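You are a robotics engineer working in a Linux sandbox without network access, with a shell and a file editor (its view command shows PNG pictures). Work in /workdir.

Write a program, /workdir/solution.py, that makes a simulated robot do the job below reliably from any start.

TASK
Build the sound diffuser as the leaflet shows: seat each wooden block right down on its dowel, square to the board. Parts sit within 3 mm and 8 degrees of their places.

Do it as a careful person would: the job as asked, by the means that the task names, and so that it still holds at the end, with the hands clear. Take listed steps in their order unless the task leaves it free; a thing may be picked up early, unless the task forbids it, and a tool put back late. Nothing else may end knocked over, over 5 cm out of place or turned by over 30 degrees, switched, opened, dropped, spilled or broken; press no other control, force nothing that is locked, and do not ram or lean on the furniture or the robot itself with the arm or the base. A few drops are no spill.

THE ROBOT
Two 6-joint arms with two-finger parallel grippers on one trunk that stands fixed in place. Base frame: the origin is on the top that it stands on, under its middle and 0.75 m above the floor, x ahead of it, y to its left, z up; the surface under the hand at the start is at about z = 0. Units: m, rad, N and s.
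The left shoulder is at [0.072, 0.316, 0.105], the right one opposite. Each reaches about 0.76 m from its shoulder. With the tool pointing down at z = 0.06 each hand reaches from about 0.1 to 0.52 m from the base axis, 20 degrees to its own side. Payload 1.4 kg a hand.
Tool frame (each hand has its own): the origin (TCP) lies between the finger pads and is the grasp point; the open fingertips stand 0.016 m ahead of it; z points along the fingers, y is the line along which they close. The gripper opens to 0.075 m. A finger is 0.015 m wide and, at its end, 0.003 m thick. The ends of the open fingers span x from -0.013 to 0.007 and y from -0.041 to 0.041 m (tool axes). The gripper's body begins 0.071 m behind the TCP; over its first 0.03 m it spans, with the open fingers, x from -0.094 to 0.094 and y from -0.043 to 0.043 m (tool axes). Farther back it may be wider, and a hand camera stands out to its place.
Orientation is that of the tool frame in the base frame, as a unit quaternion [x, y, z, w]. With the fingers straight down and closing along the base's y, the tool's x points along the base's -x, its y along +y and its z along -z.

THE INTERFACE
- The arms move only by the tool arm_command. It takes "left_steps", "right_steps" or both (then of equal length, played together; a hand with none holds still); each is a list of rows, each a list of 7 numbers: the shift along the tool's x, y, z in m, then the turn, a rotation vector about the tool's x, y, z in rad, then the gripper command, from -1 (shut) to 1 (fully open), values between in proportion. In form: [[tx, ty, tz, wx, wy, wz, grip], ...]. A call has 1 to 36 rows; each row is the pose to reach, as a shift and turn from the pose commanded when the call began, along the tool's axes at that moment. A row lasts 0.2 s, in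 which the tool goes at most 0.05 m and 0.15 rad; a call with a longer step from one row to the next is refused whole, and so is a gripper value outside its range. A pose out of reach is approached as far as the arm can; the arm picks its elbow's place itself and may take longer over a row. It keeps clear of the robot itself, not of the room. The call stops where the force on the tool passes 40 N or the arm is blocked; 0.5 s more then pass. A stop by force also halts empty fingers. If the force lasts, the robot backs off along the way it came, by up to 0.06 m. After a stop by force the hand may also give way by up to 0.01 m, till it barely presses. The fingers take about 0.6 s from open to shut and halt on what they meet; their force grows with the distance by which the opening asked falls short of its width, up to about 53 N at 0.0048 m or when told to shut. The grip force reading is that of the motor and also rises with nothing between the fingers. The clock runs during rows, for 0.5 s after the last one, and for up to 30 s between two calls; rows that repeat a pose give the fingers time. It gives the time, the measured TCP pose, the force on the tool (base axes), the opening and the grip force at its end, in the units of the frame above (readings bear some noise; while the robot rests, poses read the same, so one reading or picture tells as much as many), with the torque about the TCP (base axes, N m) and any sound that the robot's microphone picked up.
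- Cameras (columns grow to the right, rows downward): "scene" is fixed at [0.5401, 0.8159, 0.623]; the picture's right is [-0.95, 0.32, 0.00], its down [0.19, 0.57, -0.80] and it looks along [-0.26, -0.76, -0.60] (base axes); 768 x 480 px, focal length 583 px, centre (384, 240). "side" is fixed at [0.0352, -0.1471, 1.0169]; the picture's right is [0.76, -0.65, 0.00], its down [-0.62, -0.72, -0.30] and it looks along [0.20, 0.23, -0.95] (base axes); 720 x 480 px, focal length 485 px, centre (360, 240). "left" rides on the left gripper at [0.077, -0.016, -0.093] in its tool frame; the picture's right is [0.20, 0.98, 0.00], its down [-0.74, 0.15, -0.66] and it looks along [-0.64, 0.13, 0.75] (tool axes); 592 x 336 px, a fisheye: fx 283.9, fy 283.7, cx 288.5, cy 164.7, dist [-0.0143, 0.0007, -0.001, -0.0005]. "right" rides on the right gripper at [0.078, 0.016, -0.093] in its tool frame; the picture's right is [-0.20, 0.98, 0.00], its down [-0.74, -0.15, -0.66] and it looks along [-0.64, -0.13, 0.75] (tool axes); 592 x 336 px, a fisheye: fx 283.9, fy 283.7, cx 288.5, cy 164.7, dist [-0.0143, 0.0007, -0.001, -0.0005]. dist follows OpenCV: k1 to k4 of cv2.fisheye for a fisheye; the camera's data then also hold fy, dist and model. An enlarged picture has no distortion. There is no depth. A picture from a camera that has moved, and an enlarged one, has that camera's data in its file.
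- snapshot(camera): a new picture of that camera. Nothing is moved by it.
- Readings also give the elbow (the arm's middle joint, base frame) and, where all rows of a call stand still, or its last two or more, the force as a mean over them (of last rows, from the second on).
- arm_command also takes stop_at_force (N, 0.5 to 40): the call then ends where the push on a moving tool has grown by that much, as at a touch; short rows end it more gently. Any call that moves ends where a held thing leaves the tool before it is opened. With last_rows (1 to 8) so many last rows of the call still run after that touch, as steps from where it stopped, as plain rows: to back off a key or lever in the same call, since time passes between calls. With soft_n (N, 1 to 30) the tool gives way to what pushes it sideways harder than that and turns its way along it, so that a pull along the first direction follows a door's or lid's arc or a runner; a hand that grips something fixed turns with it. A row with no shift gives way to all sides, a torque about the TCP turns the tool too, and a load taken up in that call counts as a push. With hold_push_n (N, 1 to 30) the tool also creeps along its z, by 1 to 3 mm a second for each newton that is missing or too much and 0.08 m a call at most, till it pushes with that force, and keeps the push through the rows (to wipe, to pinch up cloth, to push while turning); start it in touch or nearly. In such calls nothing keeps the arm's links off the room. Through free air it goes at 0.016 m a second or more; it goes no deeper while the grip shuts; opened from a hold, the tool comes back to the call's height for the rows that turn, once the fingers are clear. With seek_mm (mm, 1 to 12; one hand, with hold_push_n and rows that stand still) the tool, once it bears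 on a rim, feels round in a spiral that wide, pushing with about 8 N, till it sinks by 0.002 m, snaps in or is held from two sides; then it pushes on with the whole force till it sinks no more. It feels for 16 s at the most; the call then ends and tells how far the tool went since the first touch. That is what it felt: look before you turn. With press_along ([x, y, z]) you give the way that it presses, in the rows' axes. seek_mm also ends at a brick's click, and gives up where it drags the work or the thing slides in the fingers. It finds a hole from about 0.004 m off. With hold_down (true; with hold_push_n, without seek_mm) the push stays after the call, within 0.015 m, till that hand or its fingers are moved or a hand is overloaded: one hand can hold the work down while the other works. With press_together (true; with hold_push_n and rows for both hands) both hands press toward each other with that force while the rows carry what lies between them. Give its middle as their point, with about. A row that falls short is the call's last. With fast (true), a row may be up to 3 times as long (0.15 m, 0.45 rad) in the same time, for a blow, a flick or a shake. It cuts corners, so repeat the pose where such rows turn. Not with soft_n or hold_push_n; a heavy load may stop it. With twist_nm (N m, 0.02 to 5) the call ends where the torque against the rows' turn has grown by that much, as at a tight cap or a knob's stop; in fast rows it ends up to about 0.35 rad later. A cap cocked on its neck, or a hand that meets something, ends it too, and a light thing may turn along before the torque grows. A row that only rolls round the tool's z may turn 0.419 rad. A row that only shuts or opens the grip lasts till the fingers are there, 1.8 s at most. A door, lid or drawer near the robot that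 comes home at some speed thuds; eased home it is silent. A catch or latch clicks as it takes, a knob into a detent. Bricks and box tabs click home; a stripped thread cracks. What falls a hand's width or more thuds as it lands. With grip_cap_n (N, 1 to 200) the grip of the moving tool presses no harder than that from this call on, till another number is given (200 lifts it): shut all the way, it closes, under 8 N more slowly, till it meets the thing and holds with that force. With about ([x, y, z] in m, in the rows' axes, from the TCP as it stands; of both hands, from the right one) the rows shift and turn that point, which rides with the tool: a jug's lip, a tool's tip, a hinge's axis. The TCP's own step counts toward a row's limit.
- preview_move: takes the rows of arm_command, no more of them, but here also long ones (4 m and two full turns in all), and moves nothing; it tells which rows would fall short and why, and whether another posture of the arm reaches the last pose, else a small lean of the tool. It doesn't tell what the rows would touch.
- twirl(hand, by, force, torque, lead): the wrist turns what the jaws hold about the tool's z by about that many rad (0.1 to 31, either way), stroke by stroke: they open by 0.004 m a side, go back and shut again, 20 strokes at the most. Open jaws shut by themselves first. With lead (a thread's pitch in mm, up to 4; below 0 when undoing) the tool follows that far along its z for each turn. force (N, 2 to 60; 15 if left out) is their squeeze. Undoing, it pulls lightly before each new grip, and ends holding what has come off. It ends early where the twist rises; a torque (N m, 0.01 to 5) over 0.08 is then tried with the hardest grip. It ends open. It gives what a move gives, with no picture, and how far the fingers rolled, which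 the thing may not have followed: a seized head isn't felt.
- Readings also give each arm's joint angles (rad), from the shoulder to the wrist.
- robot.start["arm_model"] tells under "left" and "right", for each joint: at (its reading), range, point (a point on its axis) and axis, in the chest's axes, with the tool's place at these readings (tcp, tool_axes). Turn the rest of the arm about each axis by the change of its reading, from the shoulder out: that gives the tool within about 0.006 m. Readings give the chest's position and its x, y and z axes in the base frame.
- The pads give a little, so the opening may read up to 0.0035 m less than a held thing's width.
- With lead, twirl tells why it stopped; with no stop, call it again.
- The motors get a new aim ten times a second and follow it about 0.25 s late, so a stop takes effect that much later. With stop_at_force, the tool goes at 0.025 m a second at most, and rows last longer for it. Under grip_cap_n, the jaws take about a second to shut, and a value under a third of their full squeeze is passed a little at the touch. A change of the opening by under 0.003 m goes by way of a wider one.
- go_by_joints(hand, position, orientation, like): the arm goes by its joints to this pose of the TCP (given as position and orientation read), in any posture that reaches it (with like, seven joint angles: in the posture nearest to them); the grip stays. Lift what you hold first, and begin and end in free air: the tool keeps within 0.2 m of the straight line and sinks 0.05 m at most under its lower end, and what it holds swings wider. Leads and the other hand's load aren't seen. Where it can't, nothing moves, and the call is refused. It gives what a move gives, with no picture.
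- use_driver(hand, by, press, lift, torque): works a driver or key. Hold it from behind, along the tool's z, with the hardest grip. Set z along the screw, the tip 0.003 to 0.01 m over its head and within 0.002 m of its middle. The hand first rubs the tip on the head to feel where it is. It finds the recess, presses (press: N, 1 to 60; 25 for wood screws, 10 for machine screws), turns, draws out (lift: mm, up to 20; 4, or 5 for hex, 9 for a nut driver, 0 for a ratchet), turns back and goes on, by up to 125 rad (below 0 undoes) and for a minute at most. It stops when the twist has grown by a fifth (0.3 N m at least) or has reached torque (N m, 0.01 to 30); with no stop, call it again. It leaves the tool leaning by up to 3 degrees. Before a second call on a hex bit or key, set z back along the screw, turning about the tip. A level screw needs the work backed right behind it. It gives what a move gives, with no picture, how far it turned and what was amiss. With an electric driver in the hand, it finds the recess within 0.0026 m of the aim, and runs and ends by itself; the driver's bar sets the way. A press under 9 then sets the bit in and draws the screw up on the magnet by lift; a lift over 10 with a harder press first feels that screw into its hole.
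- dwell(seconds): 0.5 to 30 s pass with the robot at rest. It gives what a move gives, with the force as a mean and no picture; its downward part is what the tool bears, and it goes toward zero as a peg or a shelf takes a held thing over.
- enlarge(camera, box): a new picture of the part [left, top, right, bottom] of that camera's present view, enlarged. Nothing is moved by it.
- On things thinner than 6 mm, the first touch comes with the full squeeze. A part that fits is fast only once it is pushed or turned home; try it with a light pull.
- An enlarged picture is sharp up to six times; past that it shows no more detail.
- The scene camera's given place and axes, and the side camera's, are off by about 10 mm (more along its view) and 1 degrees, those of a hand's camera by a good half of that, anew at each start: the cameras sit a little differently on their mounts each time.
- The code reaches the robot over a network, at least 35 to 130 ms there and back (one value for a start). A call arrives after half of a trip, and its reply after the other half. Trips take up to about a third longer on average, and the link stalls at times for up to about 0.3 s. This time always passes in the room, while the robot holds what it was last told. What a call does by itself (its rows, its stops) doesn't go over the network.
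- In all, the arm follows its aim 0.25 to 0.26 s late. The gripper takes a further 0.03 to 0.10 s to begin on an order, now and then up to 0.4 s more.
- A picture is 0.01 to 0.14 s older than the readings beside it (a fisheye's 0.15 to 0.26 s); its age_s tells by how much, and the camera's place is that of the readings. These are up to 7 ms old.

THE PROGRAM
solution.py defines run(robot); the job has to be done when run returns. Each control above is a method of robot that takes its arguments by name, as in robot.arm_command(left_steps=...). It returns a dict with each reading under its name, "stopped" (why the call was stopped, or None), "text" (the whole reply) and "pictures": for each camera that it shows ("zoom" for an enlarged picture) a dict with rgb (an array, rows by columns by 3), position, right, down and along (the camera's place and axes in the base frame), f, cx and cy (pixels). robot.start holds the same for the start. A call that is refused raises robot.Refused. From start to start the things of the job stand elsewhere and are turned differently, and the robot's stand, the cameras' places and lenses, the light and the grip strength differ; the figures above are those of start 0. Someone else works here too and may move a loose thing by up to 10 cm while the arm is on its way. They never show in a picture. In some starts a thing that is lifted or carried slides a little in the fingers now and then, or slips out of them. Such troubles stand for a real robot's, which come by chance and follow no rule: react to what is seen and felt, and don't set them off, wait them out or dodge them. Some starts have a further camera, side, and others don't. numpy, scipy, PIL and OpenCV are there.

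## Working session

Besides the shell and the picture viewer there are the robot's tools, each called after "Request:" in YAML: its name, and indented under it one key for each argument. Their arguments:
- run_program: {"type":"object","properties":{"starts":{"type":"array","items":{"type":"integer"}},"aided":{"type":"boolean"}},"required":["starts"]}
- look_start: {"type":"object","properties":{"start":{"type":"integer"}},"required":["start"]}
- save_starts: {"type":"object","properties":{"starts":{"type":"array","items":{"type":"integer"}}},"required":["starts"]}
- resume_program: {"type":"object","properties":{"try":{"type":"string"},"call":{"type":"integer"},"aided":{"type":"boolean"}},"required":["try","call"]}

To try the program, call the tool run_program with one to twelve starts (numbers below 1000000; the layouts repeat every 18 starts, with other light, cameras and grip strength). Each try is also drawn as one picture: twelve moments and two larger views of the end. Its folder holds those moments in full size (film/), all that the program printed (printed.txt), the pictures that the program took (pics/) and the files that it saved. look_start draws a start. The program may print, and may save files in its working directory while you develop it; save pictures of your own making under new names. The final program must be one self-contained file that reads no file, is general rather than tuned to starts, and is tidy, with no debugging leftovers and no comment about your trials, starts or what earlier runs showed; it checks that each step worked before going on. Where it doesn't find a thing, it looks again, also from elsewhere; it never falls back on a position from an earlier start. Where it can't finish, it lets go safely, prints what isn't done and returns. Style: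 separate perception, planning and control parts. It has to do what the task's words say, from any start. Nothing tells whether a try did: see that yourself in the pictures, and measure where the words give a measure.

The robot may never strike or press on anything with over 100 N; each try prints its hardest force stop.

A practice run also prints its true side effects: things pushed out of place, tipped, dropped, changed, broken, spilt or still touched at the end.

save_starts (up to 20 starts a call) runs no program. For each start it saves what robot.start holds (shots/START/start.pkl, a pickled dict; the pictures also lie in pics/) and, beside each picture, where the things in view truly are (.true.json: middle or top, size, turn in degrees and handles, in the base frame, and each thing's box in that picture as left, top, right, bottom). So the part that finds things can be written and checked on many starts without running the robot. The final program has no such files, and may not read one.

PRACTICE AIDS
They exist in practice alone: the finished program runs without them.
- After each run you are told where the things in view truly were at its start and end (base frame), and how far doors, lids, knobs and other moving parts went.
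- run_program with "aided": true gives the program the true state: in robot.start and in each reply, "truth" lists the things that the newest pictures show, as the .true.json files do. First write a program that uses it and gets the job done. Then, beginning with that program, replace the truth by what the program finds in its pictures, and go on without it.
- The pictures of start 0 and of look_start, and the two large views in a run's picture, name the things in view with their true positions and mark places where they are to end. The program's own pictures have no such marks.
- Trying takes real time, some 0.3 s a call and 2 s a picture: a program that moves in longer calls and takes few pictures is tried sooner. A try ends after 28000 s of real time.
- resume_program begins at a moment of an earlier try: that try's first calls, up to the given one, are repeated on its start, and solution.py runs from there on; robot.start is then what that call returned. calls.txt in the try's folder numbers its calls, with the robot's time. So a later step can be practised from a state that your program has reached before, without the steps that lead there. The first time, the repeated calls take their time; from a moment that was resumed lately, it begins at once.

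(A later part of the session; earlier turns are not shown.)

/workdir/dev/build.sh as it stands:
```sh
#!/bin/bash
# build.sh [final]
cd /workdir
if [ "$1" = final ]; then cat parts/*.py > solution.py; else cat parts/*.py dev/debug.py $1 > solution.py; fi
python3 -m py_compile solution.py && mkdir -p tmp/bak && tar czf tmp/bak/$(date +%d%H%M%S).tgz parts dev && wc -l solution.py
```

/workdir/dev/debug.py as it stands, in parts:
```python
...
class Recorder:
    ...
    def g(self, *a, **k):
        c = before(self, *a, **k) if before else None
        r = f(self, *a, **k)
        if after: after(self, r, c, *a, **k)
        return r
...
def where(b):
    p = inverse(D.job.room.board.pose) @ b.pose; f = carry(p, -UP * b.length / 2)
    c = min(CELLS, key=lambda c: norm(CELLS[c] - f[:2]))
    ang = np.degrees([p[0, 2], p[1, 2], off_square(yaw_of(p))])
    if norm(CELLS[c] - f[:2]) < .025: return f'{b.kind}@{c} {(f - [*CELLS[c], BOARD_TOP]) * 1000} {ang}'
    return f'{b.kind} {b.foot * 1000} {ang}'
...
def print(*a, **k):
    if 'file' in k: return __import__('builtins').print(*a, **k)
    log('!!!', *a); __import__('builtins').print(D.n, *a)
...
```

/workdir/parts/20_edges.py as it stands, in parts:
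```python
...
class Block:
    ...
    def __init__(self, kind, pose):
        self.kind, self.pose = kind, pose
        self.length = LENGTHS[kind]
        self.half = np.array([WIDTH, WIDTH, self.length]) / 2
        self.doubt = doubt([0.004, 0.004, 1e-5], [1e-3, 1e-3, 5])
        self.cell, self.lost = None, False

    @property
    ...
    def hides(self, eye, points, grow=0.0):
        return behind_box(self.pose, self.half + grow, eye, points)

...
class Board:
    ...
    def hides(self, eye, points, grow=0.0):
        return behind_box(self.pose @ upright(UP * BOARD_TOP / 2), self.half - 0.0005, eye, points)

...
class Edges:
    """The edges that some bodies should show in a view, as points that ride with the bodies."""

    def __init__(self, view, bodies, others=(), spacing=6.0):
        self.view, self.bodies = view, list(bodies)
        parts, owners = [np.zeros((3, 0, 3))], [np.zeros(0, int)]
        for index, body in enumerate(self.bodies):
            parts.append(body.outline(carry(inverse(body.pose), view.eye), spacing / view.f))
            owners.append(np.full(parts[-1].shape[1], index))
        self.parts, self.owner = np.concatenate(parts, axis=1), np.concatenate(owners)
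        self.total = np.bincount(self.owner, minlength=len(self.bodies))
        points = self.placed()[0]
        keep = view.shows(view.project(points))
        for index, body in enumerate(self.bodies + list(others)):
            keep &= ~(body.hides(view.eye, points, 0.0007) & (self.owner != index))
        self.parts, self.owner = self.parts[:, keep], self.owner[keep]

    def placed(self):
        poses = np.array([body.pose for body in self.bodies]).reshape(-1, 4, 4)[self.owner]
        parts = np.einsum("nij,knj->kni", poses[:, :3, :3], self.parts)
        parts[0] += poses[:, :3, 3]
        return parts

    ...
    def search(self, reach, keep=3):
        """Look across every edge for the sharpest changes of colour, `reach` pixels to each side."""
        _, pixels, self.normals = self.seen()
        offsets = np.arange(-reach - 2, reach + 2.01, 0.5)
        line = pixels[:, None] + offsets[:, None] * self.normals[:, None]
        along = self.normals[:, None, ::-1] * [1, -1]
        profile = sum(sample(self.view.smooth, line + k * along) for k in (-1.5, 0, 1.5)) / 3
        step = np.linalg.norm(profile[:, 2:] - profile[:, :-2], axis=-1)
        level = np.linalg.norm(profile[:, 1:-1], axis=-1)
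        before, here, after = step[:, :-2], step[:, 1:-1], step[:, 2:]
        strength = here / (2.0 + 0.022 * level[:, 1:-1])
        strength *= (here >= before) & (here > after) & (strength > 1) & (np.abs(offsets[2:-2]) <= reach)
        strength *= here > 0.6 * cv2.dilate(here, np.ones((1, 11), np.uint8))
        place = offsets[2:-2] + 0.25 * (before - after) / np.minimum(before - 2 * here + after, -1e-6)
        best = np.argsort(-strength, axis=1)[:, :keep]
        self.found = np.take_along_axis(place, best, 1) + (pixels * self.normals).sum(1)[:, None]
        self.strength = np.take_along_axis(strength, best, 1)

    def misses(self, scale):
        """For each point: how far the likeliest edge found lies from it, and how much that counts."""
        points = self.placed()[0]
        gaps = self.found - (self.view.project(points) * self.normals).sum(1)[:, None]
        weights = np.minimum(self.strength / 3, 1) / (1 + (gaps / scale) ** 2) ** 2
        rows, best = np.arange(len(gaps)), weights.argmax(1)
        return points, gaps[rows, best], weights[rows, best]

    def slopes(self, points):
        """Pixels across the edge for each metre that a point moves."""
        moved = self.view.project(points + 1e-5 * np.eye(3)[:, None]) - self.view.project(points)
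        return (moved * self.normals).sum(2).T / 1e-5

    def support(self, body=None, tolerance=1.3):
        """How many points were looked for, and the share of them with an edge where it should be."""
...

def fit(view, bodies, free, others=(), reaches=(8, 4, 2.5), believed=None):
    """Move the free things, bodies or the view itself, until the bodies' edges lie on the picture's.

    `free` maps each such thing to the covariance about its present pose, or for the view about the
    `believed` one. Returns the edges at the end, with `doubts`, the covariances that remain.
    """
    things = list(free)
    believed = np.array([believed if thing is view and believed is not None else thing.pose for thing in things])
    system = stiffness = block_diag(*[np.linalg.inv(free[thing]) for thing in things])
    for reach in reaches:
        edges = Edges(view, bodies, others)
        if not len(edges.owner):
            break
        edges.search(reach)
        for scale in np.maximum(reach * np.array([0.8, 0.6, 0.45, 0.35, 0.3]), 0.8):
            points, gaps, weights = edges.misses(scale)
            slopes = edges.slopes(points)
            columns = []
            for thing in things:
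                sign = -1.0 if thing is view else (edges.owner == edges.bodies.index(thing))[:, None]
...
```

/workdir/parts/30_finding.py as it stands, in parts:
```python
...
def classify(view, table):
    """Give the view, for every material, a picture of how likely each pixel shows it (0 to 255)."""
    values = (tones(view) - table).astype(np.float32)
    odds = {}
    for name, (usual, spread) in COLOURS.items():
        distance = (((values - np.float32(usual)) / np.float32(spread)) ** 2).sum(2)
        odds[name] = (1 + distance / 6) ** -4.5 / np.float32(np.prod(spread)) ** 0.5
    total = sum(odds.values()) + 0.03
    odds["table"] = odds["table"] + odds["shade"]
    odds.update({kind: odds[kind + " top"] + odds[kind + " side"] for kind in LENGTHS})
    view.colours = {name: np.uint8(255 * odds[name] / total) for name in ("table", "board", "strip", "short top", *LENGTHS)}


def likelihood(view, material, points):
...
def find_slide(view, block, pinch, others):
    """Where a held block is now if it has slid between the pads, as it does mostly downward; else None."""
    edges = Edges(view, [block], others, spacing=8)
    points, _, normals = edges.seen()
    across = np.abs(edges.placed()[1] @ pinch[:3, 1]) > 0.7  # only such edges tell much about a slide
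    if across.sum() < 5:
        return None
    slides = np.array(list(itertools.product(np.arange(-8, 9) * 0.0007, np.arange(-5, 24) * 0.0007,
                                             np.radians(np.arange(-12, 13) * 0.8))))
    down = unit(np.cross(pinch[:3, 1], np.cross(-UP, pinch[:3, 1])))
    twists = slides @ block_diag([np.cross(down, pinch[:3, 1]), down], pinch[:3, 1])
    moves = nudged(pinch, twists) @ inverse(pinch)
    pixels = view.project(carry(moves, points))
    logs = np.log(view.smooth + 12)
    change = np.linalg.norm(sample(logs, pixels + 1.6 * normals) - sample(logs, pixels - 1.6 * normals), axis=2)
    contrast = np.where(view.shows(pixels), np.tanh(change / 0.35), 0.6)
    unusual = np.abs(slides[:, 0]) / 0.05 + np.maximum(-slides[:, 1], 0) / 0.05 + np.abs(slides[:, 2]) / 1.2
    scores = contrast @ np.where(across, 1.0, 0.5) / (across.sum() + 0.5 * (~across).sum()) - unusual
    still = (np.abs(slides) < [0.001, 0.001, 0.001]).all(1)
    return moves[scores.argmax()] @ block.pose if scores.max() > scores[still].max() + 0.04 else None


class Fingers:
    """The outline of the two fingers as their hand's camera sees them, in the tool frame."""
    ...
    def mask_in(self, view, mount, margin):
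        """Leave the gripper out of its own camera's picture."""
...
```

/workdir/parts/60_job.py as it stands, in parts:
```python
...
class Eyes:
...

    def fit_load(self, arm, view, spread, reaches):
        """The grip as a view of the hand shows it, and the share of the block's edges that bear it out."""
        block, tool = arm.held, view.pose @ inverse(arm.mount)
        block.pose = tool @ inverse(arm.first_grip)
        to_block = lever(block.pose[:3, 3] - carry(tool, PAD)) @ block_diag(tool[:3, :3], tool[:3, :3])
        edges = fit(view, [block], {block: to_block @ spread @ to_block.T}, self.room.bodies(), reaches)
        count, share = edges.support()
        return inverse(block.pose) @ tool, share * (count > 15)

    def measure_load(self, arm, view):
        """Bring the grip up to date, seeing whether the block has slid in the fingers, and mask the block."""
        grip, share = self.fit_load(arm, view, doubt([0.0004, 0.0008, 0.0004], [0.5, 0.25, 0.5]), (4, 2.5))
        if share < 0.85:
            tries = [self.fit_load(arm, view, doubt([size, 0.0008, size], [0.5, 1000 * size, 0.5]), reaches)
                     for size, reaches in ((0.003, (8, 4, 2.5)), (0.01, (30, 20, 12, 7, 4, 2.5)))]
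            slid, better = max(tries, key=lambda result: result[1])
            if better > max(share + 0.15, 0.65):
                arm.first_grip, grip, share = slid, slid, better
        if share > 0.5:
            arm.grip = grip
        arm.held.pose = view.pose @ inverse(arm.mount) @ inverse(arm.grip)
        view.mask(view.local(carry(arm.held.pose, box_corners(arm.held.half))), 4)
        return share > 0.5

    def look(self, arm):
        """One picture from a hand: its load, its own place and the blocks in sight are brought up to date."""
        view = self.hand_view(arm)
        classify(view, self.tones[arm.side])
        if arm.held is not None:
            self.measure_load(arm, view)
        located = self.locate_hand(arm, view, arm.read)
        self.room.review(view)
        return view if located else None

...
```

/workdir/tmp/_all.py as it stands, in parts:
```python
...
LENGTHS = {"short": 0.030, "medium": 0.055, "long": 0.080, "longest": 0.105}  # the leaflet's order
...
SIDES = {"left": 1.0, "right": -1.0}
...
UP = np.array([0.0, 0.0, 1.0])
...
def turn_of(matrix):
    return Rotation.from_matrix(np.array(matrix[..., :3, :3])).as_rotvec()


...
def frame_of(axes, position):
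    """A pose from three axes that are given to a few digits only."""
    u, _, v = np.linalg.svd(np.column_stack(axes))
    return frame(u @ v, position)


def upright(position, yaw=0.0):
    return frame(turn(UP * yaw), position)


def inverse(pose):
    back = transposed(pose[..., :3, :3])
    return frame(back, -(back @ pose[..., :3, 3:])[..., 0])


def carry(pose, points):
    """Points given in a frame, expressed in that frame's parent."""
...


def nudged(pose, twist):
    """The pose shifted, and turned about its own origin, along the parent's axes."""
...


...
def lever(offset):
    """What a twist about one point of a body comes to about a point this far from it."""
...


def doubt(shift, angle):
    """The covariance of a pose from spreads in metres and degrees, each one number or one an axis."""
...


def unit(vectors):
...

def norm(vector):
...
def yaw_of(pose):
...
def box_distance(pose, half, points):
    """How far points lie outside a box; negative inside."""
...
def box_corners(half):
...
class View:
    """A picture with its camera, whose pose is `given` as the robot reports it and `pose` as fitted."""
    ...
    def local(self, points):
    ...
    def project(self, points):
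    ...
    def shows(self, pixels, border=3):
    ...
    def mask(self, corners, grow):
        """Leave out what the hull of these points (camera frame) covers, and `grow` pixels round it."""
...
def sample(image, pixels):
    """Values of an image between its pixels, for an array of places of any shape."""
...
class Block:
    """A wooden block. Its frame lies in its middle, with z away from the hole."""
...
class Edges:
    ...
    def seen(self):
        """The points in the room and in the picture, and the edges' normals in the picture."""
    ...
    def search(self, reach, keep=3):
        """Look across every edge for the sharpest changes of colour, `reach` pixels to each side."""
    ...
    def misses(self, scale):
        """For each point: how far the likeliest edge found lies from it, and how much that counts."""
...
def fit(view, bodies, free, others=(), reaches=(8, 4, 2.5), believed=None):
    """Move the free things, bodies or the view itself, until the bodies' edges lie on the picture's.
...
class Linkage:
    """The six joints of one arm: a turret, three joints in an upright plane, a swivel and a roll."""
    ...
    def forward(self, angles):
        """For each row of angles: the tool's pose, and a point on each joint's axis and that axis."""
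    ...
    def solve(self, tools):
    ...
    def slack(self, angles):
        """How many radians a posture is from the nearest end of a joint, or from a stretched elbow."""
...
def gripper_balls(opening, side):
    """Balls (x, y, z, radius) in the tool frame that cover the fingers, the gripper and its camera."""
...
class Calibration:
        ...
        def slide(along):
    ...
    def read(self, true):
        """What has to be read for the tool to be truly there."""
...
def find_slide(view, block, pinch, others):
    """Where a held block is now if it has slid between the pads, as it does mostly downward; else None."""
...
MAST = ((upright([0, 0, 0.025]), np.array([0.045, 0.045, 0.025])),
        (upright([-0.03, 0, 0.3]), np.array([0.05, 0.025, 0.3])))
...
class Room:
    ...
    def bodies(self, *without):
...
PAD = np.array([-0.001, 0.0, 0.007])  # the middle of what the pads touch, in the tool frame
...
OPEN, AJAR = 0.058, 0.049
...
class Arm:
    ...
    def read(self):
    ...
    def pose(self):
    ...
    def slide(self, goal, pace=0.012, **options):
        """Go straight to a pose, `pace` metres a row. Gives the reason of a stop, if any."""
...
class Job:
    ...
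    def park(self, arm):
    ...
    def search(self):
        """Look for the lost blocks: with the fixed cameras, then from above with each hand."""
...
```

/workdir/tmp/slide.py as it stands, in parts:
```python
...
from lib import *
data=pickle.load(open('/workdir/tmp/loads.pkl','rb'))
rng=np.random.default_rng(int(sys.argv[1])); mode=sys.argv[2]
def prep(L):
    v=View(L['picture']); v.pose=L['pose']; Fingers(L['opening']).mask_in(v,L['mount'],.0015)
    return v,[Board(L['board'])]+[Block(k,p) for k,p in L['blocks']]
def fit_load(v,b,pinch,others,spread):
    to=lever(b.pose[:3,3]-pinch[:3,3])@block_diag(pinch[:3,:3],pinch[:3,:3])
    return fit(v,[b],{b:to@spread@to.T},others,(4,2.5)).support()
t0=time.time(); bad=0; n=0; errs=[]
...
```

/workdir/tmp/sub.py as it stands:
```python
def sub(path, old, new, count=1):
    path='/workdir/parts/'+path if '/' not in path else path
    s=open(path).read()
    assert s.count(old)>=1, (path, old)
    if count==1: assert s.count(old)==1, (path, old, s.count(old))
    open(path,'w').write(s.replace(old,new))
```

```bash
cd /workdir && python3 - <<'EOF'
import sys; sys.path.insert(0,'/workdir/tmp')
from sub import sub
sub('30_finding.py','''"short top", *LENGTHS)}
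''','''"short top", *LENGTHS)}
    view.colours["dark"] = np.uint8(255 * np.clip(-0.9 - 1.5 * values[..., 0], 0, 1))
''')
sub('30_finding.py','''    contrast = np.where(view.shows(pixels), np.tanh(change / 0.35), 0.6)
''','''    wooden = sample(np.maximum(view.colours[block.kind], view.colours["dark"]), pixels - 2.5 * normals) / 255
    contrast = np.where(view.shows(pixels), np.tanh(change / 0.35) * (0.3 + 0.7 * wooden) + 0.5 * (wooden - 1), 0.5)
''')
sub('/workdir/tmp/slide.py',"Fingers(L['opening']).mask_in(v,L['mount'],.0015)","Fingers(L['opening']).mask_in(v,L['mount'],.0015); classify(v,L['tone'])")
EOF
(python3 tmp/slide.py 0 real 0 > tmp/p1.txt &  python3 tmp/slide.py 0 real 1 > tmp/p2.txt; wait); sort tmp/p1.txt tmp/p2.txt | grep -v '^010_start18 \(3[6-9]\|4\)\|^010_start29 3[5-9]\|still'; (python3 tmp/slide.py 0 syn 0 > tmp/p1.txt &  python3 tmp/slide.py 0 syn 1 > tmp/p2.txt; wait); sort tmp/p1.txt tmp/p2.txt | cut -c 10-
```

```text
0 0 [0. 0. 0.] 53.44950461387634
0 0 [0. 0. 0.] 55.63651967048645
010_start18 216 long slid [-0.1 -0.   1.1  0.6  0.9 -0. ] err [ 0.4 -1.   0.6] tilt 1.2/0 (71, 0.971830985915493)
010_start18 244 long slid [-0.3 -0.  -1.8 -0.2  1.   0.2] err [ 0.6 -0.2 -0.3] tilt 0.8/0 (72, 0.8888888888888888)
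010_start18 266 long slid [-1.2  0.2  0.5  0.1  1.5  0.3] err [-1.4  0.2  0.8] tilt 1.1/0 (66, 0.8484848484848485)
010_start18 350 longest slid [-0.  -0.2 -9.8 -0.2 -0.1 -0.2] err [-0.1  0.5 -0.3] tilt 0.3/1 (65, 1.0)
010_start18 357 longest slid [-1.5  0.1 -9.6 -0.1  1.7 -0.1] err [-0.3  0.2  0.4] tilt 0.9/1 (65, 0.8923076923076924)
010_start18 56 short slid [ 0.2 -0.  -3.3 -0.   2.3  0. ] err [-0.4 -0.4 -0.3] tilt 2.6/1 (56, 0.9821428571428571)
010_start20 140 medium slid [ 0.5  0.3  0.2  0.2  1.  -0.1] err [-0.2  0.6 -0.7] tilt 1.0/0 (67, 0.9402985074626866)
010_start20 167 medium slid [-0.   0.   0.1  0.1  1.  -0. ] err [-0.1  0.2 -0.3] tilt 1.2/0 (69, 1.0)
010_start20 219 long slid [-0.6  0.2  0.3  0.3  1.5 -0.1] err [0.1 0.2 0.3] tilt 1.3/0 (61, 0.9180327868852459)
010_start20 238 long slid [ 0.   0.   0.   0.1  1.  -0.1] err [ 0.9 -0.4 -0.7] tilt 1.0/0 (75, 1.0)
010_start20 281 longest slid [-0.6  0.7 -8.6  0.6  1.  -0.1] err [ 0.8 -0.7 -0.2] tilt 1.4/1 (58, 0.9310344827586207)
010_start20 288 longest slid [-0.6  0.  -6.8  0.2  1.3  0. ] err [ 0.6 -0.2 -0.3] tilt 0.9/1 (50, 0.9)
010_start20 292 longest slid [ 0.8 -0.1 -5.8 -0.1 -0.8 -0. ] err [ 0.8  0.5 -0.5] tilt 0.9/2 (47, 0.9148936170212766)
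010_start20 298 longest slid [-0.2  0.  -3.2  0.  -0.   0. ] err [-0.8  0.1  1.4] tilt 0.9/4 (41, 0.6585365853658537)
010_start20 304 longest slid [-2.3  0.5 -5.1  0.1  1.6  0.1] err [ 0.8 -0.6  0.1] tilt 1.7/1 (44, 0.9318181818181818)
010_start20 310 longest slid [-2.5 -0.1 -4.1 -0.   4.2 -0.1] err [ 0.1 -1.6  0.2] tilt 4.3/3 (46, 0.9130434782608695)
010_start20 316 longest slid [-0.1  0.  -2.9 -0.   0.3 -0. ] err [ 1.  -0.5  0.3] tilt 1.0/1 (44, 0.9545454545454546)
010_start20 342 longest slid [-1.4  0.4  0.4  0.2  1.6  0. ] err [-1.1 -0.4  1. ] tilt 1.6/0 (45, 0.9555555555555556)
010_start20 363 longest slid [-1.   0.6 -3.4  0.5  1.3 -0. ] err [0.9 0.  0.1] tilt 1.7/1 (68, 0.9852941176470589)
010_start20 55 short slid [-0.5  0.1  0.6  0.   1.7  0. ] err [ 0.1 -0.1  0.2] tilt 2.7/1 (59, 1.0)
010_start20 57 short slid [-0.3  0.   0.5  0.   1.5 -0. ] err [ 0.3  0.5 -0.1] tilt 1.6/0 (59, 1.0)
010_start20 74 short slid [-0.8  0.6  0.3  0.   1.7 -0.1] err [-0.9  0.7  0.1] tilt 1.7/0 (57, 0.8596491228070176)
010_start22 102 short slid [-1.7  0.3  0.2  0.3  8.6 -0.2] err [-2.3  0.6  2.7] tilt 9.0/0 (49, 0.7346938775510204)
010_start22 104 short slid [-1.5  0.2 -1.2  0.1  0.5 -0.2] err [-1.4  0.4  1.1] tilt 0.8/1 (50, 0.92)
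010_start22 169 medium slid [ 0.3 -0.  -0.2  0.2  1.5 -0. ] err [ 0.6  0.5 -0.7] tilt 1.8/0 (69, 1.0)
010_start22 224 long slid [-0.3  0.1  0.2 -0.   1.2  0.1] err [ 0.2 -0.   0.5] tilt 1.1/0 (51, 0.9411764705882353)
010_start22 226 long slid [-0.4  0.1  0.2 -0.   1.2  0.1] err [-0.5 -0.3 -0.1] tilt 1.0/0 (50, 0.98)
010_start22 48 short slid [-0.2  0.4  0.3  0.1  1.4 -0.1] err [-0.2  0.5  0. ] tilt 1.5/0 (49, 0.9183673469387755)
010_start22 75 short slid [-0.4 -1.1 -0.2  0.  -0.2  0. ] err [ 0.3 -0.1  0.2] tilt 0.6/1 (60, 0.9666666666666667)
010_start22 79 short slid [-0.4 -1.1 -0.2  0.2 -0.1 -0. ] err [1.  0.5 1.3] tilt 0.5/0 (60, 0.9666666666666667)
010_start22 82 short slid [-0.4 -1.  -0.2  0.3 -0.  -0.1] err [ 0.1 -0.3  0.2] tilt 0.4/1 (60, 0.9666666666666667)
010_start25 119 medium slid [ 0.1 -0.1  0.  -0.2  1.4  0.1] err [ 0.1 -0.2 -0.5] tilt 1.5/0 (47, 1.0)
010_start25 50 short slid [-0.5  0.3  0.4  0.4  1.6 -0.1] err [-0.9  0.6  0.3] tilt 1.7/0 (53, 0.8490566037735849)
010_start25 57 short slid [-0.1 -0.   0.  -0.5 -0.   0.1] err [-0.5  0.5 -0.5] tilt 0.6/0 (54, 0.9814814814814815)
010_start25 60 short slid [-0.1  0.   0.1 -0.5 -0.1  0.1] err [-0.3  0.1 -0.1] tilt 0.6/0 (54, 0.9814814814814815)
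010_start27 168 medium slid [-0.3  0.5 -3.8  0.3  0.3 -0. ] err [-0.3  0.1  0.7] tilt 0.7/1 (58, 1.0)
010_start27 241 long slid [-1.8  0.4 -8.6  0.2  3.3  0.5] err [ 0.5  0.2 -0.3] tilt 3.5/3 (81, 0.8271604938271605)
010_start27 315 longest slid [-0.3 -0.5  0.6 -0.5  1.   0.1] err [ 0.6 -0.   0. ] tilt 1.1/0 (66, 1.0)
010_start27 318 longest slid [-0.  -0.2 -1.4 -0.2  0.3  0. ] err [ 0.4 -0.2  0.2] tilt 0.5/0 (66, 0.9545454545454546)
010_start27 52 short slid [ 0.2 -0.  -1.2  3.6  3.1  0. ] err [-0.4  0.5 -1.5] tilt 4.8/0 (58, 0.7241379310344828)
010_start27 77 short slid [-0.2 -0.1  0.3 -0.   1.5  0. ] err [-0.5 -0.5 -0.4] tilt 1.5/0 (57, 0.9473684210526315)
010_start27 99 short slid [-0.3 -0.1 -3.8 -0.  -0.1  0.2] err [-0.4 -0.5  0.4] tilt 0.1/2 (57, 0.9122807017543859)
010_start29 244 long slid [ 0.4  0.5 -0.2 -0.1  0.8  0.3] err [ 0.3 -0.1 -0. ] tilt 0.7/0 (73, 0.8904109589041096)
010_start29 52 short slid [-0.4  0.2  1.3 -0.4 -0.6  0. ] err [-0.5 -0.5  0.1] tilt 0.8/0 (35, 0.9142857142857143)
010_start29 56 short slid [ 0.  -0.  -0.2 -0.2 -0.6 -0. ] err [-0.1  0.1 -0.3] tilt 0.6/0 (35, 1.0)
010_start35 124 short slid [ 1.8  0.2 -1.8 -0.1  1.6  0.2] err [-0.7 -0.2  0.6] tilt 1.6/0 (49, 1.0)
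010_start35 287 long slid [-0.6  0.3  0.2  0.2  1.7 -0.1] err [ 0.3 -0.3 -0.4] tilt 1.4/0 (42, 0.9523809523809523)
010_start35 360 longest slid [-0.2  0.1 -0.1  0.2  1.1 -0. ] err [ 0.1 -0.1  0.3] tilt 1.1/0 (60, 1.0)
010_start35 364 longest slid [-0.3 -0.  -0.1  0.1  1.2 -0.1] err [-0.  -0.1 -0.3] tilt 1.1/0 (39, 0.9487179487179487)
010_start35 78 short slid [-0.1 -0.   0.3 -0.1  1.4  0.1] err [ 0.  -0.2 -0. ] tilt 1.5/0 (54, 1.0)
010_start35 81 short slid [-0.2 -0.1  0.4 -0.2  1.3  0.1] err [0.2 0.5 0.1] tilt 1.5/0 (54, 1.0)
010_start35 95 short slid [-0.9  0.2  0.5  0.5  1.5  0. ] err [-0.6  0.8  0.4] tilt 1.6/0 (53, 0.9622641509433962)
010_start35 98 short slid [-0.   0.6  0.7  1.4  0.1  0. ] err [-0.2 -0.   0.8] tilt 1.7/1 (53, 1.0)
18 127 medium t18 [-1.3 10.2  0.1] slid foot err [ 7.2 -0.7 -3.4] (47, 0.7659574468085106)
18 313 longest t18 [0.5 7.3 0.5] slid foot err [-2.2 -0.1  0.5] (43, 0.9767441860465116)
18 334 longest t18 [1.3 5.4 0.4] slid foot err [-3.3  0.   0.8] (43, 0.9534883720930233)
20 219 long t18 [-2.2  8.3  1. ] slid foot err [ 6.3  0.5 -2.5] (60, 0.6666666666666666)
22 102 short t10 [-0.2  7.4  1.3] slid foot err [-2.5  0.2  1. ] (50, 0.72)
22 129 medium t18 [-1.4 10.   1.5] slid foot err [ 5.8 -0.6 -2.6] (45, 0.6666666666666666)
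22 325 longest t18 [ 0.4 10.2 -0. ] slid foot err [-2.6  0.5  0.6] (47, 0.9148936170212766)
22 353 longest t18 [1.  5.7 1.7] slid foot err [-2.  -0.3  0.3] (38, 1.0)
25 281 longest t18 [ 0.6 11.3 -2.2] slid foot err [-2.6 -0.   0.3] (42, 0.9761904761904762)
25 76 short t18 [ 0.3  6.2 -2.8] slid foot err [-0.2  2.5  1.6] (54, 0.7592592592592593)
29 129 medium t18 [-3.1 10.1  1.9] slid foot err [ 7.5  0.2 -3.5] (46, 0.7391304347826086)
29 289 longest t26 [-1.4 10.2  4.1] slid foot err [ 2.2  0.9 -0.9] (65, 0.9076923076923077)
29 318 longest t26 [ 1.   6.2 -2. ] slid foot err [-2.9  0.5  0.2] (43, 0.8604651162790697)
29 321 longest t26 [ 1.   6.2 -2. ] slid foot err [-3.1  0.6  0.2] (41, 0.8780487804878049)
35 266 long t18 [ 0.3  9.5 -0.2] slid foot err [ 3.7 -1.2 -1.2] (53, 0.7358490566037735)
384 0.742 1.421] 42.12858033180237
423 0.784 1.546] 42.791015625
```

```bash
cd /workdir && cat > tmp/bias.py <<'EOF'
import sys; sys.path.insert(0,'/workdir/dev')
from lib import *
data=pickle.load(open('/workdir/tmp/loads.pkl','rb'))
rows={}
for L in data:
    if not L['fresh']: continue
    v=View(L['picture']); v.pose=L['pose']; Fingers(L['opening']).mask_in(v,L['mount'],.0015)
    p=L['tool']@inverse(L['after'])
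    b=Block(L['kind'],upright([*p[:2,3],LENGTHS[L['kind']]/2],yaw_of(p)))
    fit(v,[b],{b:doubt([.002,.002,.002],[.5,.5,1])*1},(),(4,2.5)) if 0 else None
    e=fit(v,[b],{b:doubt([.002,.002,.002],[.01,.01,1])},(),(4,2.5))
    e.search(3); pts,g,w=e.misses(2); loc=e.parts[0]; px,nrm=e.seen()[1:]
    eye=carry(inverse(b.pose),v.eye); a=int(abs(eye[1])>abs(eye[0])); s=np.sign(eye[a])
    across=abs(e.parts[1][:,1-a])>.9
    up=np.sign(((v.project(pts+1e-4*UP)-px)*nrm).sum(1)); g=g*up
    r=[]
    for m in (across&(loc[:,2]>0)&(loc[:,a]*s<0),across&(loc[:,2]>0)&(loc[:,a]*s>0),across&(loc[:,2]<0)):
        m=m&(w>0); r.append(np.median(g[m]) if m.sum()>3 else np.nan)
    rows.setdefault(L['kind'],[]).append(r+[1000*(b.pose[2,3]-b.length/2)])
for k,r in rows.items():
    r=np.array(r); print(k,len(r),'far/near/foot/z',*[np.nanpercentile(r[:,i],[10,50,90]).round(2) for i in range(4)])
EOF
python3 tmp/bias.py
```

```text
short 21 far/near/foot/z [-0.72 -0.07  0.01] [-0.02  0.19  1.97] [-0.22  0.03  0.3 ] [-0.43 -0.22  0.34]
medium 22 far/near/foot/z [-0.13 -0.02  0.08] [-0.04  0.15  2.31] [-0.1  -0.02  0.04] [-0.61 -0.31  0.06]
long 28 far/near/foot/z [-0.35 -0.09  0.01] [0.04 0.22 2.43] [-0.25 -0.1   0.04] [-0.3   0.02  0.45]
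longest 23 far/near/foot/z [-1.16 -0.24  0.  ] [0.08 0.32 1.69] [-0.52 -0.19  0.03] [-0.11  0.09  0.32]
```

```bash
cd /workdir && python3 - <<'EOF'
import sys; sys.path.insert(0,'/workdir/tmp')
from sub import sub
sub('30_finding.py','np.clip(-0.9 - 1.5 * values[..., 0], 0, 1)','np.clip(-0.6 - 2.5 * values[..., 0], 0, 1)')
sub('30_finding.py','''    edges = Edges(view, [block], others, spacing=8)
    points, _, normals = edges.seen()
    across = np.abs(edges.placed()[1] @ pinch[:3, 1]) > 0.7  # only such edges tell much about a slide
    if across.sum() < 5:
        return None
''','''    down = unit(np.cross(pinch[:3, 1], np.cross(-UP, pinch[:3, 1])))
    edges = Edges(view, [block], others, spacing=8)
    points, _, normals = edges.seen()
    across = np.abs(edges.placed()[1] @ pinch[:3, 1]) > 0.7  # only such edges tell much about a slide
    weights = np.where(across, 1.0, 0.5)
    for other in others:
        weights *= ~other.hides(view.eye, points + 0.012 * down)
    if weights[across].sum() < 5:
        return None
''')
sub('30_finding.py','''    down = unit(np.cross(pinch[:3, 1], np.cross(-UP, pinch[:3, 1])))
    twists''','''    twists''')
sub('30_finding.py','''contrast @ np.where(across, 1.0, 0.5) / (across.sum() + 0.5 * (~across).sum()) - unusual''','''contrast @ weights / weights.sum() - unusual''')
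sub('30_finding.py','''(np.abs(slides) < [0.001, 0.001, 0.001]).all(1)''','''(np.abs(slides) < [0.001, 0.001, 0.02]).all(1)''')
sub('20_edges.py','''        self.cell, self.lost = None, False
''','''        self.cell, self.lost, self.held = None, False, False
''')
sub('20_edges.py','''        gaps = self.found - (self.view.project(points) * self.normals).sum(1)[:, None]
''','''        gaps = self.found - (self.view.project(points) * self.normals).sum(1)[:, None]
        gaps -= np.clip(gaps, *self.play)
''')
sub('20_edges.py','''        _, pixels, self.normals = self.seen()
''','''        points, pixels, self.normals = self.seen()
        bevels = np.array([self.bodies[k].bevel_play for k in self.owner]) * ~self.parts[2].any(1)
        play = (self.slopes(points) @ UP * bevels)[:, None]
        self.play = np.minimum(play, 0), np.maximum(play, 0)
''')
EOF
python3 - <<'EOF'
import sys; sys.path.insert(0,'/workdir/tmp')
from sub import sub
sub('20_edges.py','''        self.cell, self.lost, self.held = None, False, False
''','''        self.cell, self.lost = None, False
''')
sub('20_edges.py','''        bevels = np.array([self.bodies[k].bevel_play for k in self.owner]) * ~self.parts[2].any(1)
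        play = (self.slopes(points) @ UP * bevels)[:, None]
''','''        play = (self.slopes(points) @ UP * self.bevel_play * ~self.parts[2].any(1))[:, None]
''')
sub('20_edges.py','''    """The edges that some bodies should show in a view, as points that ride with the bodies."""

    def __init__(self, view, bodies, others=(), spacing=6.0):
        self.view, self.bodies = view, list(bodies)
''','''    """The edges that some bodies should show in a view, as points that ride with the bodies.

    An edge between two faces may show up to `bevel_play` higher, as it does where a top lies in shadow.
    """

    def __init__(self, view, bodies, others=(), spacing=6.0, bevel_play=0.0):
        self.view, self.bodies, self.bevel_play = view, list(bodies), bevel_play
''')
sub('20_edges.py','reaches=(8, 4, 2.5), believed=None):','reaches=(8, 4, 2.5), believed=None, bevel_play=0.0):')
sub('20_edges.py','        edges = Edges(view, bodies, others)\n','        edges = Edges(view, bodies, others, bevel_play=bevel_play)\n')
sub('/workdir/tmp/slide.py','others,(4,2.5)).support()','others,(4,2.5),bevel_play=.0014).support()')
EOF
(python3 tmp/slide.py 0 real 0 > tmp/p1.txt &  python3 tmp/slide.py 0 real 1 > tmp/p2.txt; wait); sort tmp/p1.txt tmp/p2.txt | grep -v '^010_start18 \(3[6-9]\|4\)\|^010_start29 3[5-9]\|still' | cut -c 10-; (python3 tmp/slide.py 0 syn 0 > tmp/p1.txt &  python3 tmp/slide.py 0 syn 1 > tmp/p2.txt; wait); cat tmp/p1.txt tmp/p2.txt
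```

```text
. 0.] 53.15178728103638
. 0.] 53.485787868499756
18 350 longest slid [ 0.  -0.2 -9.8 -0.2 -0.3 -0.1] err [-0.1  0.5 -0.4] tilt 0.3/1 (65, 1.0)
18 357 longest slid [-0.8  0.3 -9.9  0.1  1.1  0. ] err [0.5 0.5 0.1] tilt 0.7/1 (65, 0.8769230769230769)
18 56 short slid [-0.  -0.  -3.1 -0.   2.2 -0. ] err [-0.6 -0.4 -0.1] tilt 2.5/1 (56, 0.9821428571428571)
20 281 longest slid [-0.6  0.8 -8.7  0.6  0.8 -0. ] err [ 0.9 -0.7 -0.2] tilt 1.3/1 (58, 0.9482758620689655)
20 288 longest slid [-0.5 -0.  -6.9  0.2  0.8 -0. ] err [ 0.6 -0.3 -0.4] tilt 0.5/1 (51, 0.9019607843137255)
20 292 longest slid [ 0.8 -0.1 -5.8 -0.1 -0.8 -0. ] err [ 0.8  0.5 -0.5] tilt 0.9/2 (47, 0.9148936170212766)
20 298 longest slid [-0.2  0.  -3.2  0.  -0.1  0. ] err [-0.7  0.1  1.4] tilt 0.9/4 (41, 0.6829268292682927)
20 304 longest slid [-1.4  0.5 -5.6  0.2  0.3  0.1] err [ 1.6 -0.6 -0.4] tilt 0.4/1 (44, 0.75)
20 310 longest slid [-2.5 -0.1 -4.3  0.   3.9 -0.2] err [ 0.1 -1.6  0. ] tilt 3.9/3 (47, 0.9361702127659575)
20 316 longest slid [ 0.  0. -3.  0.  0. -0.] err [ 1.1 -0.5  0.2] tilt 0.8/1 (44, 0.9545454545454546)
20 363 longest slid [-0.9  0.6 -3.5  0.6  0.9 -0. ] err [ 1.  0. -0.] tilt 1.3/1 (67, 0.9701492537313433)
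22 102 short slid [ 0.3  0.2 -2.9  0.2  0.1 -0.2] err [-0.4  0.5 -0.4] tilt 0.5/0 (50, 0.98)
22 104 short slid [ 0.   0.2 -2.7  0.2 -0.2 -0.1] err [ 0.1  0.5 -0.4] tilt 0.1/1 (50, 0.98)
27 168 medium slid [-0.4  0.5 -3.7  0.3  0.2  0. ] err [-0.4  0.1  0.7] tilt 0.6/1 (58, 1.0)
27 241 long slid [-1.9  0.4 -8.6  0.2  3.2  0.5] err [ 0.5  0.2 -0.3] tilt 3.4/3 (81, 0.8271604938271605)
27 99 short slid [-0.3 -0.1 -3.8  0.  -0.1  0.2] err [-0.4 -0.5  0.4] tilt 0.1/2 (57, 0.9122807017543859)
29 52 short slid [-0.4  0.2  1.3 -0.4 -0.6  0. ] err [-0.5 -0.5  0.1] tilt 0.8/0 (35, 0.9142857142857143)
010_start18 334 longest t18 [1.3 5.4 0.4] slid foot err [-3.2  0.1  0.8] (43, 0.9534883720930233)
010_start29 289 longest t26 [-1.4 10.2  4.1] slid foot err [ 2.1  0.6 -0.8] (64, 0.90625)
010_start29 318 longest t26 [ 1.   6.2 -2. ] slid foot err [-2.9  0.5  0.2] (43, 0.8604651162790697)
3 112 [0.436 0.765 1.308] 41.00042200088501
010_start22 325 longest t18 [ 0.4 10.2 -0. ] slid foot err [-2.1  0.5  0.5] (47, 0.9148936170212766)
010_start25 281 longest t18 [ 0.6 11.3 -2.2] slid foot err [-2.6 -0.   0.3] (42, 0.9761904761904762)
010_start29 321 longest t26 [ 1.   6.2 -2. ] slid foot err [-3.1  0.6  0.2] (41, 0.8780487804878049)
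010_start35 364 longest t18 [-1.1 11.4  1.4] slid foot err [ 2.8 -0.4 -0.7] (39, 0.8974358974358975)
4 111 [0.463 0.772 1.187] 41.55282402038574
```

```bash
cd /workdir && python3 - <<'EOF'
import re
p='/workdir/parts/60_job.py'; s=open(p).read()
a=s.index('    def fit_load('); b=s.index('    def look(self')
s=s[:a]+'''    def measure_load(self, arm, view):
        """Bring the grip up to date, seeing whether the block has slid in the fingers, and mask the block."""
        block, tool, others = arm.held, view.pose @ inverse(arm.mount), self.room.bodies()
        block.pose, pinch = tool @ inverse(arm.first_grip), tool @ upright(PAD)
        spread = doubt([0.0004, 0.0008, 0.0004], [0.5, 0.1, 0.5])
        slid = find_slide(view, block, pinch, others)
        if slid is not None:
            block.pose, spread = slid, doubt(0.0007, 0.5)
        to_block = lever(block.pose[:3, 3] - pinch[:3, 3]) @ block_diag(tool[:3, :3], tool[:3, :3])
        edges = fit(view, [block], {block: to_block @ spread @ to_block.T}, others, (4, 2.5), bevel_play=0.0014)
        count, share = edges.support()
        measured = count > 15 and share > 0.55
        if measured:
            arm.grip = inverse(block.pose) @ tool
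            arm.first_grip = arm.first_grip if slid is None else arm.grip
        block.pose = tool @ inverse(arm.grip)
        view.mask(view.local(carry(block.pose, box_corners(block.half))), 4)
        return measured

'''+s[b:]
open(p,'w').write(s)
EOF
cat > tmp/self.py <<'EOF'
import sys; sys.path.insert(0,'/workdir/dev')
from lib import *
s,rec=pickle.load(open('runs/010_start23/rec.pkl','rb'))
L=Linkage(s['arm_model']['left'],frame_of(s['chest axes'],s['chest position']))
q=np.array([-0.48, -0.578, 2.389, 1.3, 1.571, 0.785])
t,j,ax=L.forward(q); print(t[0]); print(j[0]); print(L.base,L.shoulder,L.links)
B=gripper_balls(.058,1); P=carry(t[0],B[:,:3])
d=np.hypot(*(P[:,:2]-L.base).T)-B[:,3]
for i in np.argsort(d)[:8]: print(B[i],P[i],d[i])
def seg(P,a,b):
    u=np.clip((P-a)@(b-a)/((b-a)@(b-a)),0,1); return np.linalg.norm(P-a-np.outer(u,b-a),axis=1)
print('upper',(seg(P,j[0,1],j[0,2])-B[:,3]).min())
EOF
python3 tmp/self.py; ls runs/010_start23/film
```

```text
[[-0.301 -0.953  0.027  0.167]
 [-0.953  0.301  0.014  0.32 ]
 [-0.022 -0.021 -1.     0.085]
 [ 0.     0.     0.     1.   ]]
[[ 0.06   0.3    0.064]
 [ 0.078  0.309  0.105]
 [-0.05   0.243  0.326]
 [ 0.174  0.359  0.326]
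 [ 0.211  0.378  0.253]
 [ 0.177  0.361  0.217]]
[0.06 0.3 ] [0.02  0.105] [0.264 0.252 0.074]
[ 0.004  0.04  -0.087  0.017] [0.125 0.327 0.171] 0.05370082811490831
[-0.009  0.044 -0.068  0.015] [0.126 0.341 0.152] 0.0622192296769446
[-0.005  0.041 -0.052  0.012] [0.128 0.337 0.136] 0.06567511326463686
[-0.002  0.038 -0.036  0.009] [0.131 0.333 0.12 ] 0.06942561992692342
[-0.044  0.    -0.18   0.06 ] [0.175 0.36  0.266] 0.06983715368894891
[ 0.001  0.035 -0.022  0.006] [0.133 0.33  0.106] 0.07300838992058271
[-0.023  0.04  -0.087  0.017] [0.133 0.353 0.172] 0.07357630845390925
[ 0.004  0.014 -0.087  0.017] [0.15  0.32  0.172] 0.07503182470129399
upper 0.05138865523635671
00_0s.png
01_13s.png
02_27s.png
03_45s.png
04_61s.png
05_79s.png
06_87s.png
07_101s.png
08_119s.png
09_160s.png
10_178s.png
11_192s.png
```

```bash
cd /workdir && cat > tmp/self.py <<'EOF'
import sys; sys.path.insert(0,'/workdir/dev')
from lib import *
def seg(P,a,b):
    u=np.clip((P-a)@(b-a)/((b-a)@(b-a)),0,1); return np.linalg.norm(P-a-np.outer(u,b-a),axis=1)
for f in sorted(glob.glob('runs/0[01][079]_*/rec.pkl')):
    s,rec=pickle.load(open(f,'rb')); out=[]
    for side in SIDES:
        L=Linkage(s['arm_model'][side],frame_of(s['chest axes'],s['chest position']))
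        B=gripper_balls(.058,SIDES[side]); best=[(1,),(1,)]
        for n,(nm,k,r) in enumerate(rec):
            if nm!='arm_command' or side+'_steps' not in k: continue
            q=np.array(r[side+'_joint angles'])[L.MOVING]; t,j,_=L.forward(q); P=carry(t[0],B[:,:3])
            a=(seg(P,j[0,1],j[0,2])-B[:,3]).min(); b=(seg(P,np.r_[L.base,0],np.r_[L.base,.105])-B[:,3]).min()
            best=[min(best[0],(round(a,3),n,round(q[2],2))),min(best[1],(round(b,3),n))]
        out+=[[float(x) for x in b] for b in best]
    print(f[5:16],out,sum('out of reach' in r['text'] for _,_,r in rec))
EOF
python3 tmp/self.py
```

```text
007_start19 [[0.074, 51.0, 2.52], [0.093, 51.0], [0.061, 122.0, 2.57], [0.081, 118.0]] 0
007_start6/ [[0.076, 83.0, 2.56], [0.09, 83.0], [0.104, 41.0, 1.74], [0.17, 3.0]] 0
009_start26 [[0.05, 102.0, 2.58], [0.07, 98.0], [0.103, 189.0, 1.74], [0.171, 3.0]] 0
009_start28 [[0.048, 89.0, 2.59], [0.068, 89.0], [0.103, 186.0, 1.75], [0.17, 186.0]] 0
009_start31 [[0.076, 48.0, 2.51], [0.096, 46.0], [0.104, 3.0, 1.75], [0.171, 3.0]] 0
009_start33 [[0.082, 105.0, 2.34], [0.099, 105.0], [0.074, 127.0, 2.23], [0.093, 129.0]] 0
010_start18 [[0.05, 94.0, 2.57], [0.069, 94.0], [0.104, 3.0, 1.77], [0.168, 3.0]] 0
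010_start20 [[0.097, 68.0, 2.39], [0.117, 68.0], [0.096, 47.0, 2.42], [0.116, 47.0]] 0
010_start22 [[0.046, 42.0, 2.54], [0.063, 42.0], [0.104, 186.0, 1.75], [0.144, 61.0]] 0
010_start23 [[0.051, 45.0, 2.39], [0.07, 56.0], [0.105, 3.0, 1.74], [0.171, 43.0]] 40
010_start25 [[0.053, 89.0, 2.57], [0.064, 89.0], [0.104, 3.0, 1.74], [0.171, 3.0]] 0
010_start27 [[0.087, 213.0, 2.31], [0.103, 215.0], [0.103, 3.0, 1.76], [0.169, 3.0]] 0
010_start29 [[0.062, 138.0, 2.46], [0.081, 138.0], [0.089, 259.0, 2.3], [0.106, 259.0]] 0
010_start35 [[0.052, 71.0, 2.57], [0.071, 41.0], [0.06, 203.0, 2.38], [0.077, 203.0]] 0
```

```bash
cd /workdir && cat > tmp/probe.py <<'EOF'

def run(robot):
    job = Job(robot); out = []; rng = np.random.default_rng(1)
    for arm in job.arms:
        arm.asked_opening = OPEN
        outward = unit(np.r_[arm.read[:2, 3] - arm.linkage.base, 0])
        arm.slide(nudged(arm.pose, np.r_[UP * 0.07, np.cross(outward, UP) * 0.45]), pace=0.02)
        job.park(arm)
    for k in range(700):
        arm = job.arms[k % 2]; L = arm.linkage
        while True:
            q = rng.uniform(*(L.limits + [0.04, -0.04]).T); q[0] = rng.uniform(-2.2, 2.2)
            t = L.forward(q)[0][0]
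            near = norm(t[:2, 3] - L.base) < .2 or norm(t[:2, 3]) < .17
            if near and t[0, 3] > -.02 and .015 < t[2, 3] < .2 and t[2, 2] < -.6 and L.slack(q) > .03 and norm(L.solve(t) - q) < .05: break
        qs = arm.angles + np.outer(np.linspace(0, 1, 37)[1:] ** .6, q - arm.angles)
        steps = inverse(arm.read) @ L.forward(qs)[0]
        rows = np.column_stack([steps[:, :3, 3], turn_of(steps), np.full(36, .5)]).tolist()
        try: text = robot.preview_move(**{arm.side + '_steps': rows})['text']
        except robot.Refused as e: text = 'REFUSED ' + str(e)
        out.append((arm.side, qs, text))
    pickle.dump((robot.start, out), open('probe.pkl', 'wb'))
EOF
sed -i '1i D.out = open("log.txt", "w")' tmp/probe.py; dev/build.sh tmp/probe.py
```

```text
1993 solution.py
```

Request:
run_program:
  starts: [23]
  aided: true

```text
start 23: the program ran to its end; ended at 107 s after 704 calls; force stops 0; side effects: none; picture: runs/011_start23/film.png
truly, at the start (base frame, m): short wooden block middle [0.176, -0.185, 0.015], turned -52.0 degrees; short wooden block middle [0.164, 0.315, 0.015], turned -107.0 degrees; short wooden block middle [0.204, 0.177, 0.015], turned 177.0 degrees; medium wooden block middle [0.279, -0.068, 0.028], turned -50.0 degrees; medium wooden block middle [0.372, 0.312, 0.028], turned -91.0 degrees; medium wooden block middle [0.481, -0.204, 0.028], turned -100.0 degrees; long wooden block middle [0.139, -0.023, 0.04], turned 13.0 degrees; long wooden block middle [0.426, 0.222, 0.04], turned -67.0 degrees; long wooden block middle [0.287, -0.174, 0.04], turned 10.0 degrees; long wooden block middle [0.335, 0.22, 0.04], turned -72.0 degrees; longest wooden block middle [0.494, 0.24, 0.053], turned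 71.0 degrees; longest wooden block middle [0.434, 0.339, 0.053], turned 176.0 degrees; longest wooden block middle [0.462, -0.068, 0.053], turned 13.0 degrees; body sleeve middle [0.45, -0.295, 0.032], turned -90.0 degrees; head grille middle [0.41, -0.385, 0.035], turned -90.0 degrees; trim ring middle [0.31, -0.295, 0.005], turned -90.0 degrees
truly, at the end (base frame, m): short wooden block middle [0.176, -0.185, 0.015], turned -52.0 degrees; short wooden block middle [0.164, 0.315, 0.015], turned -107.0 degrees; short wooden block middle [0.204, 0.177, 0.015], turned 177.0 degrees; medium wooden block middle [0.279, -0.068, 0.028], turned -50.0 degrees; medium wooden block middle [0.372, 0.312, 0.028], turned -91.0 degrees; medium wooden block middle [0.481, -0.204, 0.028], turned -100.0 degrees; long wooden block middle [0.139, -0.023, 0.04], turned 13.0 degrees; long wooden block middle [0.426, 0.222, 0.04], turned -67.0 degrees; long wooden block middle [0.287, -0.174, 0.04], turned 10.0 degrees; long wooden block middle [0.335, 0.22, 0.04], turned -72.0 degrees; longest wooden block middle [0.494, 0.24, 0.053], turned 71.0 degrees; longest wooden block middle [0.434, 0.339, 0.053], turned 176.0 degrees; longest wooden block middle [0.462, -0.068, 0.053], turned 13.0 degrees; transformer can middle [0.28, -0.385, 0.015], turned -90.0 degrees; microphone chassis on its stand middle [0.38, -0.52, 0.056], turned -90.0 degrees; trim ring middle [0.31, -0.295, 0.005], turned -90.0 degrees
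```

```bash
cd /workdir && cat > tmp/self2.py <<'EOF'
import sys,re; sys.path.insert(0,'/workdir/dev')
from lib import *
from collections import Counter
s,out=pickle.load(open('runs/011_start23/probe.pkl','rb'))
print(Counter(re.sub(r'[\d.]+','N',t)[:110] for _,_,t in out).most_common(5))
def seg(P,a,b):
    u=np.clip((P-a)@(b-a)/((b-a)@(b-a)),0,1); return np.linalg.norm(P-a-np.outer(u,b-a),axis=1)
Ls={side:Linkage(s['arm_model'][side],frame_of(s['chest axes'],s['chest position'])) for side in SIDES}
good=[];bad=[]
for side,qs,t in out:
    m=re.search(r'row (\d+): the arm would meet',t) or re.search(r'row (\d+)[^;]*meet',t)
    k=int(m.group(1))-1 if m else 36
    if not m and 'short' in t and 'no row' not in t: continue
    good+=[(side,q) for q in qs[max(k-6,0):k]]
    if m: bad.append((side,qs[k]))
pickle.dump((good,bad),open('tmp/self.pkl','wb')); print(len(good),len(bad))
def feats(side,q):
    L=Ls[side]; B=gripper_balls(.058,SIDES[side]); t,j,_=L.forward(q); P=carry(t[0],B[:,:3])
    up=seg(P,j[0,1],j[0,2])-B[:,3]; ba=seg(P,np.r_[L.base,0],np.r_[L.base,.105])-B[:,3]
    ma=np.min([box_distance(*b,P) for b in MAST],0)-B[:,3]
    return [up[:-3].min(),up[-3],up[-2:].min(),ba[:-3].min(),ba[-3],ma[:-3].min(),ma[-3],ma[-2:].min()]
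F=np.array([feats(*b) for b in bad]); G=np.array([feats(*g) for g in good])
print('good min',G.min(0),np.percentile(G,1,axis=0))
o=np.argsort(-F.min(1))
for i in o[:14]: print(bad[i][0][0],bad[i][1].round(2),(F[i]*1000).round())
EOF
python3 tmp/self2.py
```

```text
[('every row is in reach', 288), ('right hand would fall short: row N, N, N, N, N, N, N, N, N, N, N, N, N, N, N, N, N, N, N (row N: the arm would', 14), ("left hand would fall short: row N, N, N, N, N, N, N, N, N, N, N, N, N (row N: the arm would meet the robot's b", 13), ('right hand would fall short: row N, N, N, N, N, N, N, N, N, N, N, N, N, N (row N: the arm would meet the robot', 12), ("right hand would fall short: row N, N, N, N, N, N, N (row N: the arm would meet the robot's body; short by N m", 11)]
3954 371
good min [ 0.027  0.018  0.02   0.042  0.037 -0.038 -0.045 -0.068] [ 0.041  0.022  0.042  0.054  0.048 -0.008 -0.008 -0.022]
r [ 0.79 -0.05  2.25  1.33  1.74 -1.33] [100. 165. 139. 120. 194. 167. 325. 165.]
r [ 0.88 -0.18  2.17  1.4   1.4  -1.37] [ 99. 150. 149. 116. 173. 138. 296. 150.]
l [ 1.03 -1.01  2.47  0.91  1.11 -1.22] [ 98. 110. 126. 114. 124. 118. 246. 151.]
r [-1.05  0.34  2.1   1.44  1.66 -0.89] [ 98. 116. 156. 104. 175. 359. 434. 444.]
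l [-1.5   0.03  2.48  1.    1.04  1.51] [ 97. 210. 118. 111. 232. 363. 470. 401.]
r [-1.25  0.17  2.24  1.32  1.77 -0.96] [ 97. 122. 144. 107. 166. 359. 413. 431.]
l [ 1.23 -0.46  2.32  1.16  1.44 -1.06] [ 95. 113. 140. 113. 128.  90. 249.  96.]
r [ 1.65 -0.76  2.43  1.16  2.15 -0.9 ] [ 87. 114. 119. 101. 145.  97. 262. 111.]
r [ 1.59 -1.11  2.46  0.9   1.52 -0.83] [ 93.  83. 128. 107.  90.  98. 229. 141.]
l [ 1.38 -0.83  2.38  1.23  1.88 -1.1 ] [ 82. 132. 122.  95. 153. 122. 288. 133.]
r [ 1.36 -0.79  2.66  0.79  1.96 -1.18] [ 82. 124.  87.  99. 132. 111. 270. 115.]
r [ 1.97 -1.09  2.38  1.12  1.96 -0.65] [ 88.  80. 131.  97. 101. 117. 259. 159.]
l [-1.55 -0.08  2.34  1.23  1.87  0.71] [ 84.  80. 130.  96.  98. 340. 340. 414.]
r [ 1.23 -1.16  2.48  1.04  1.56 -1.29] [ 78. 131. 114.  93. 136. 134. 291. 171.]
```

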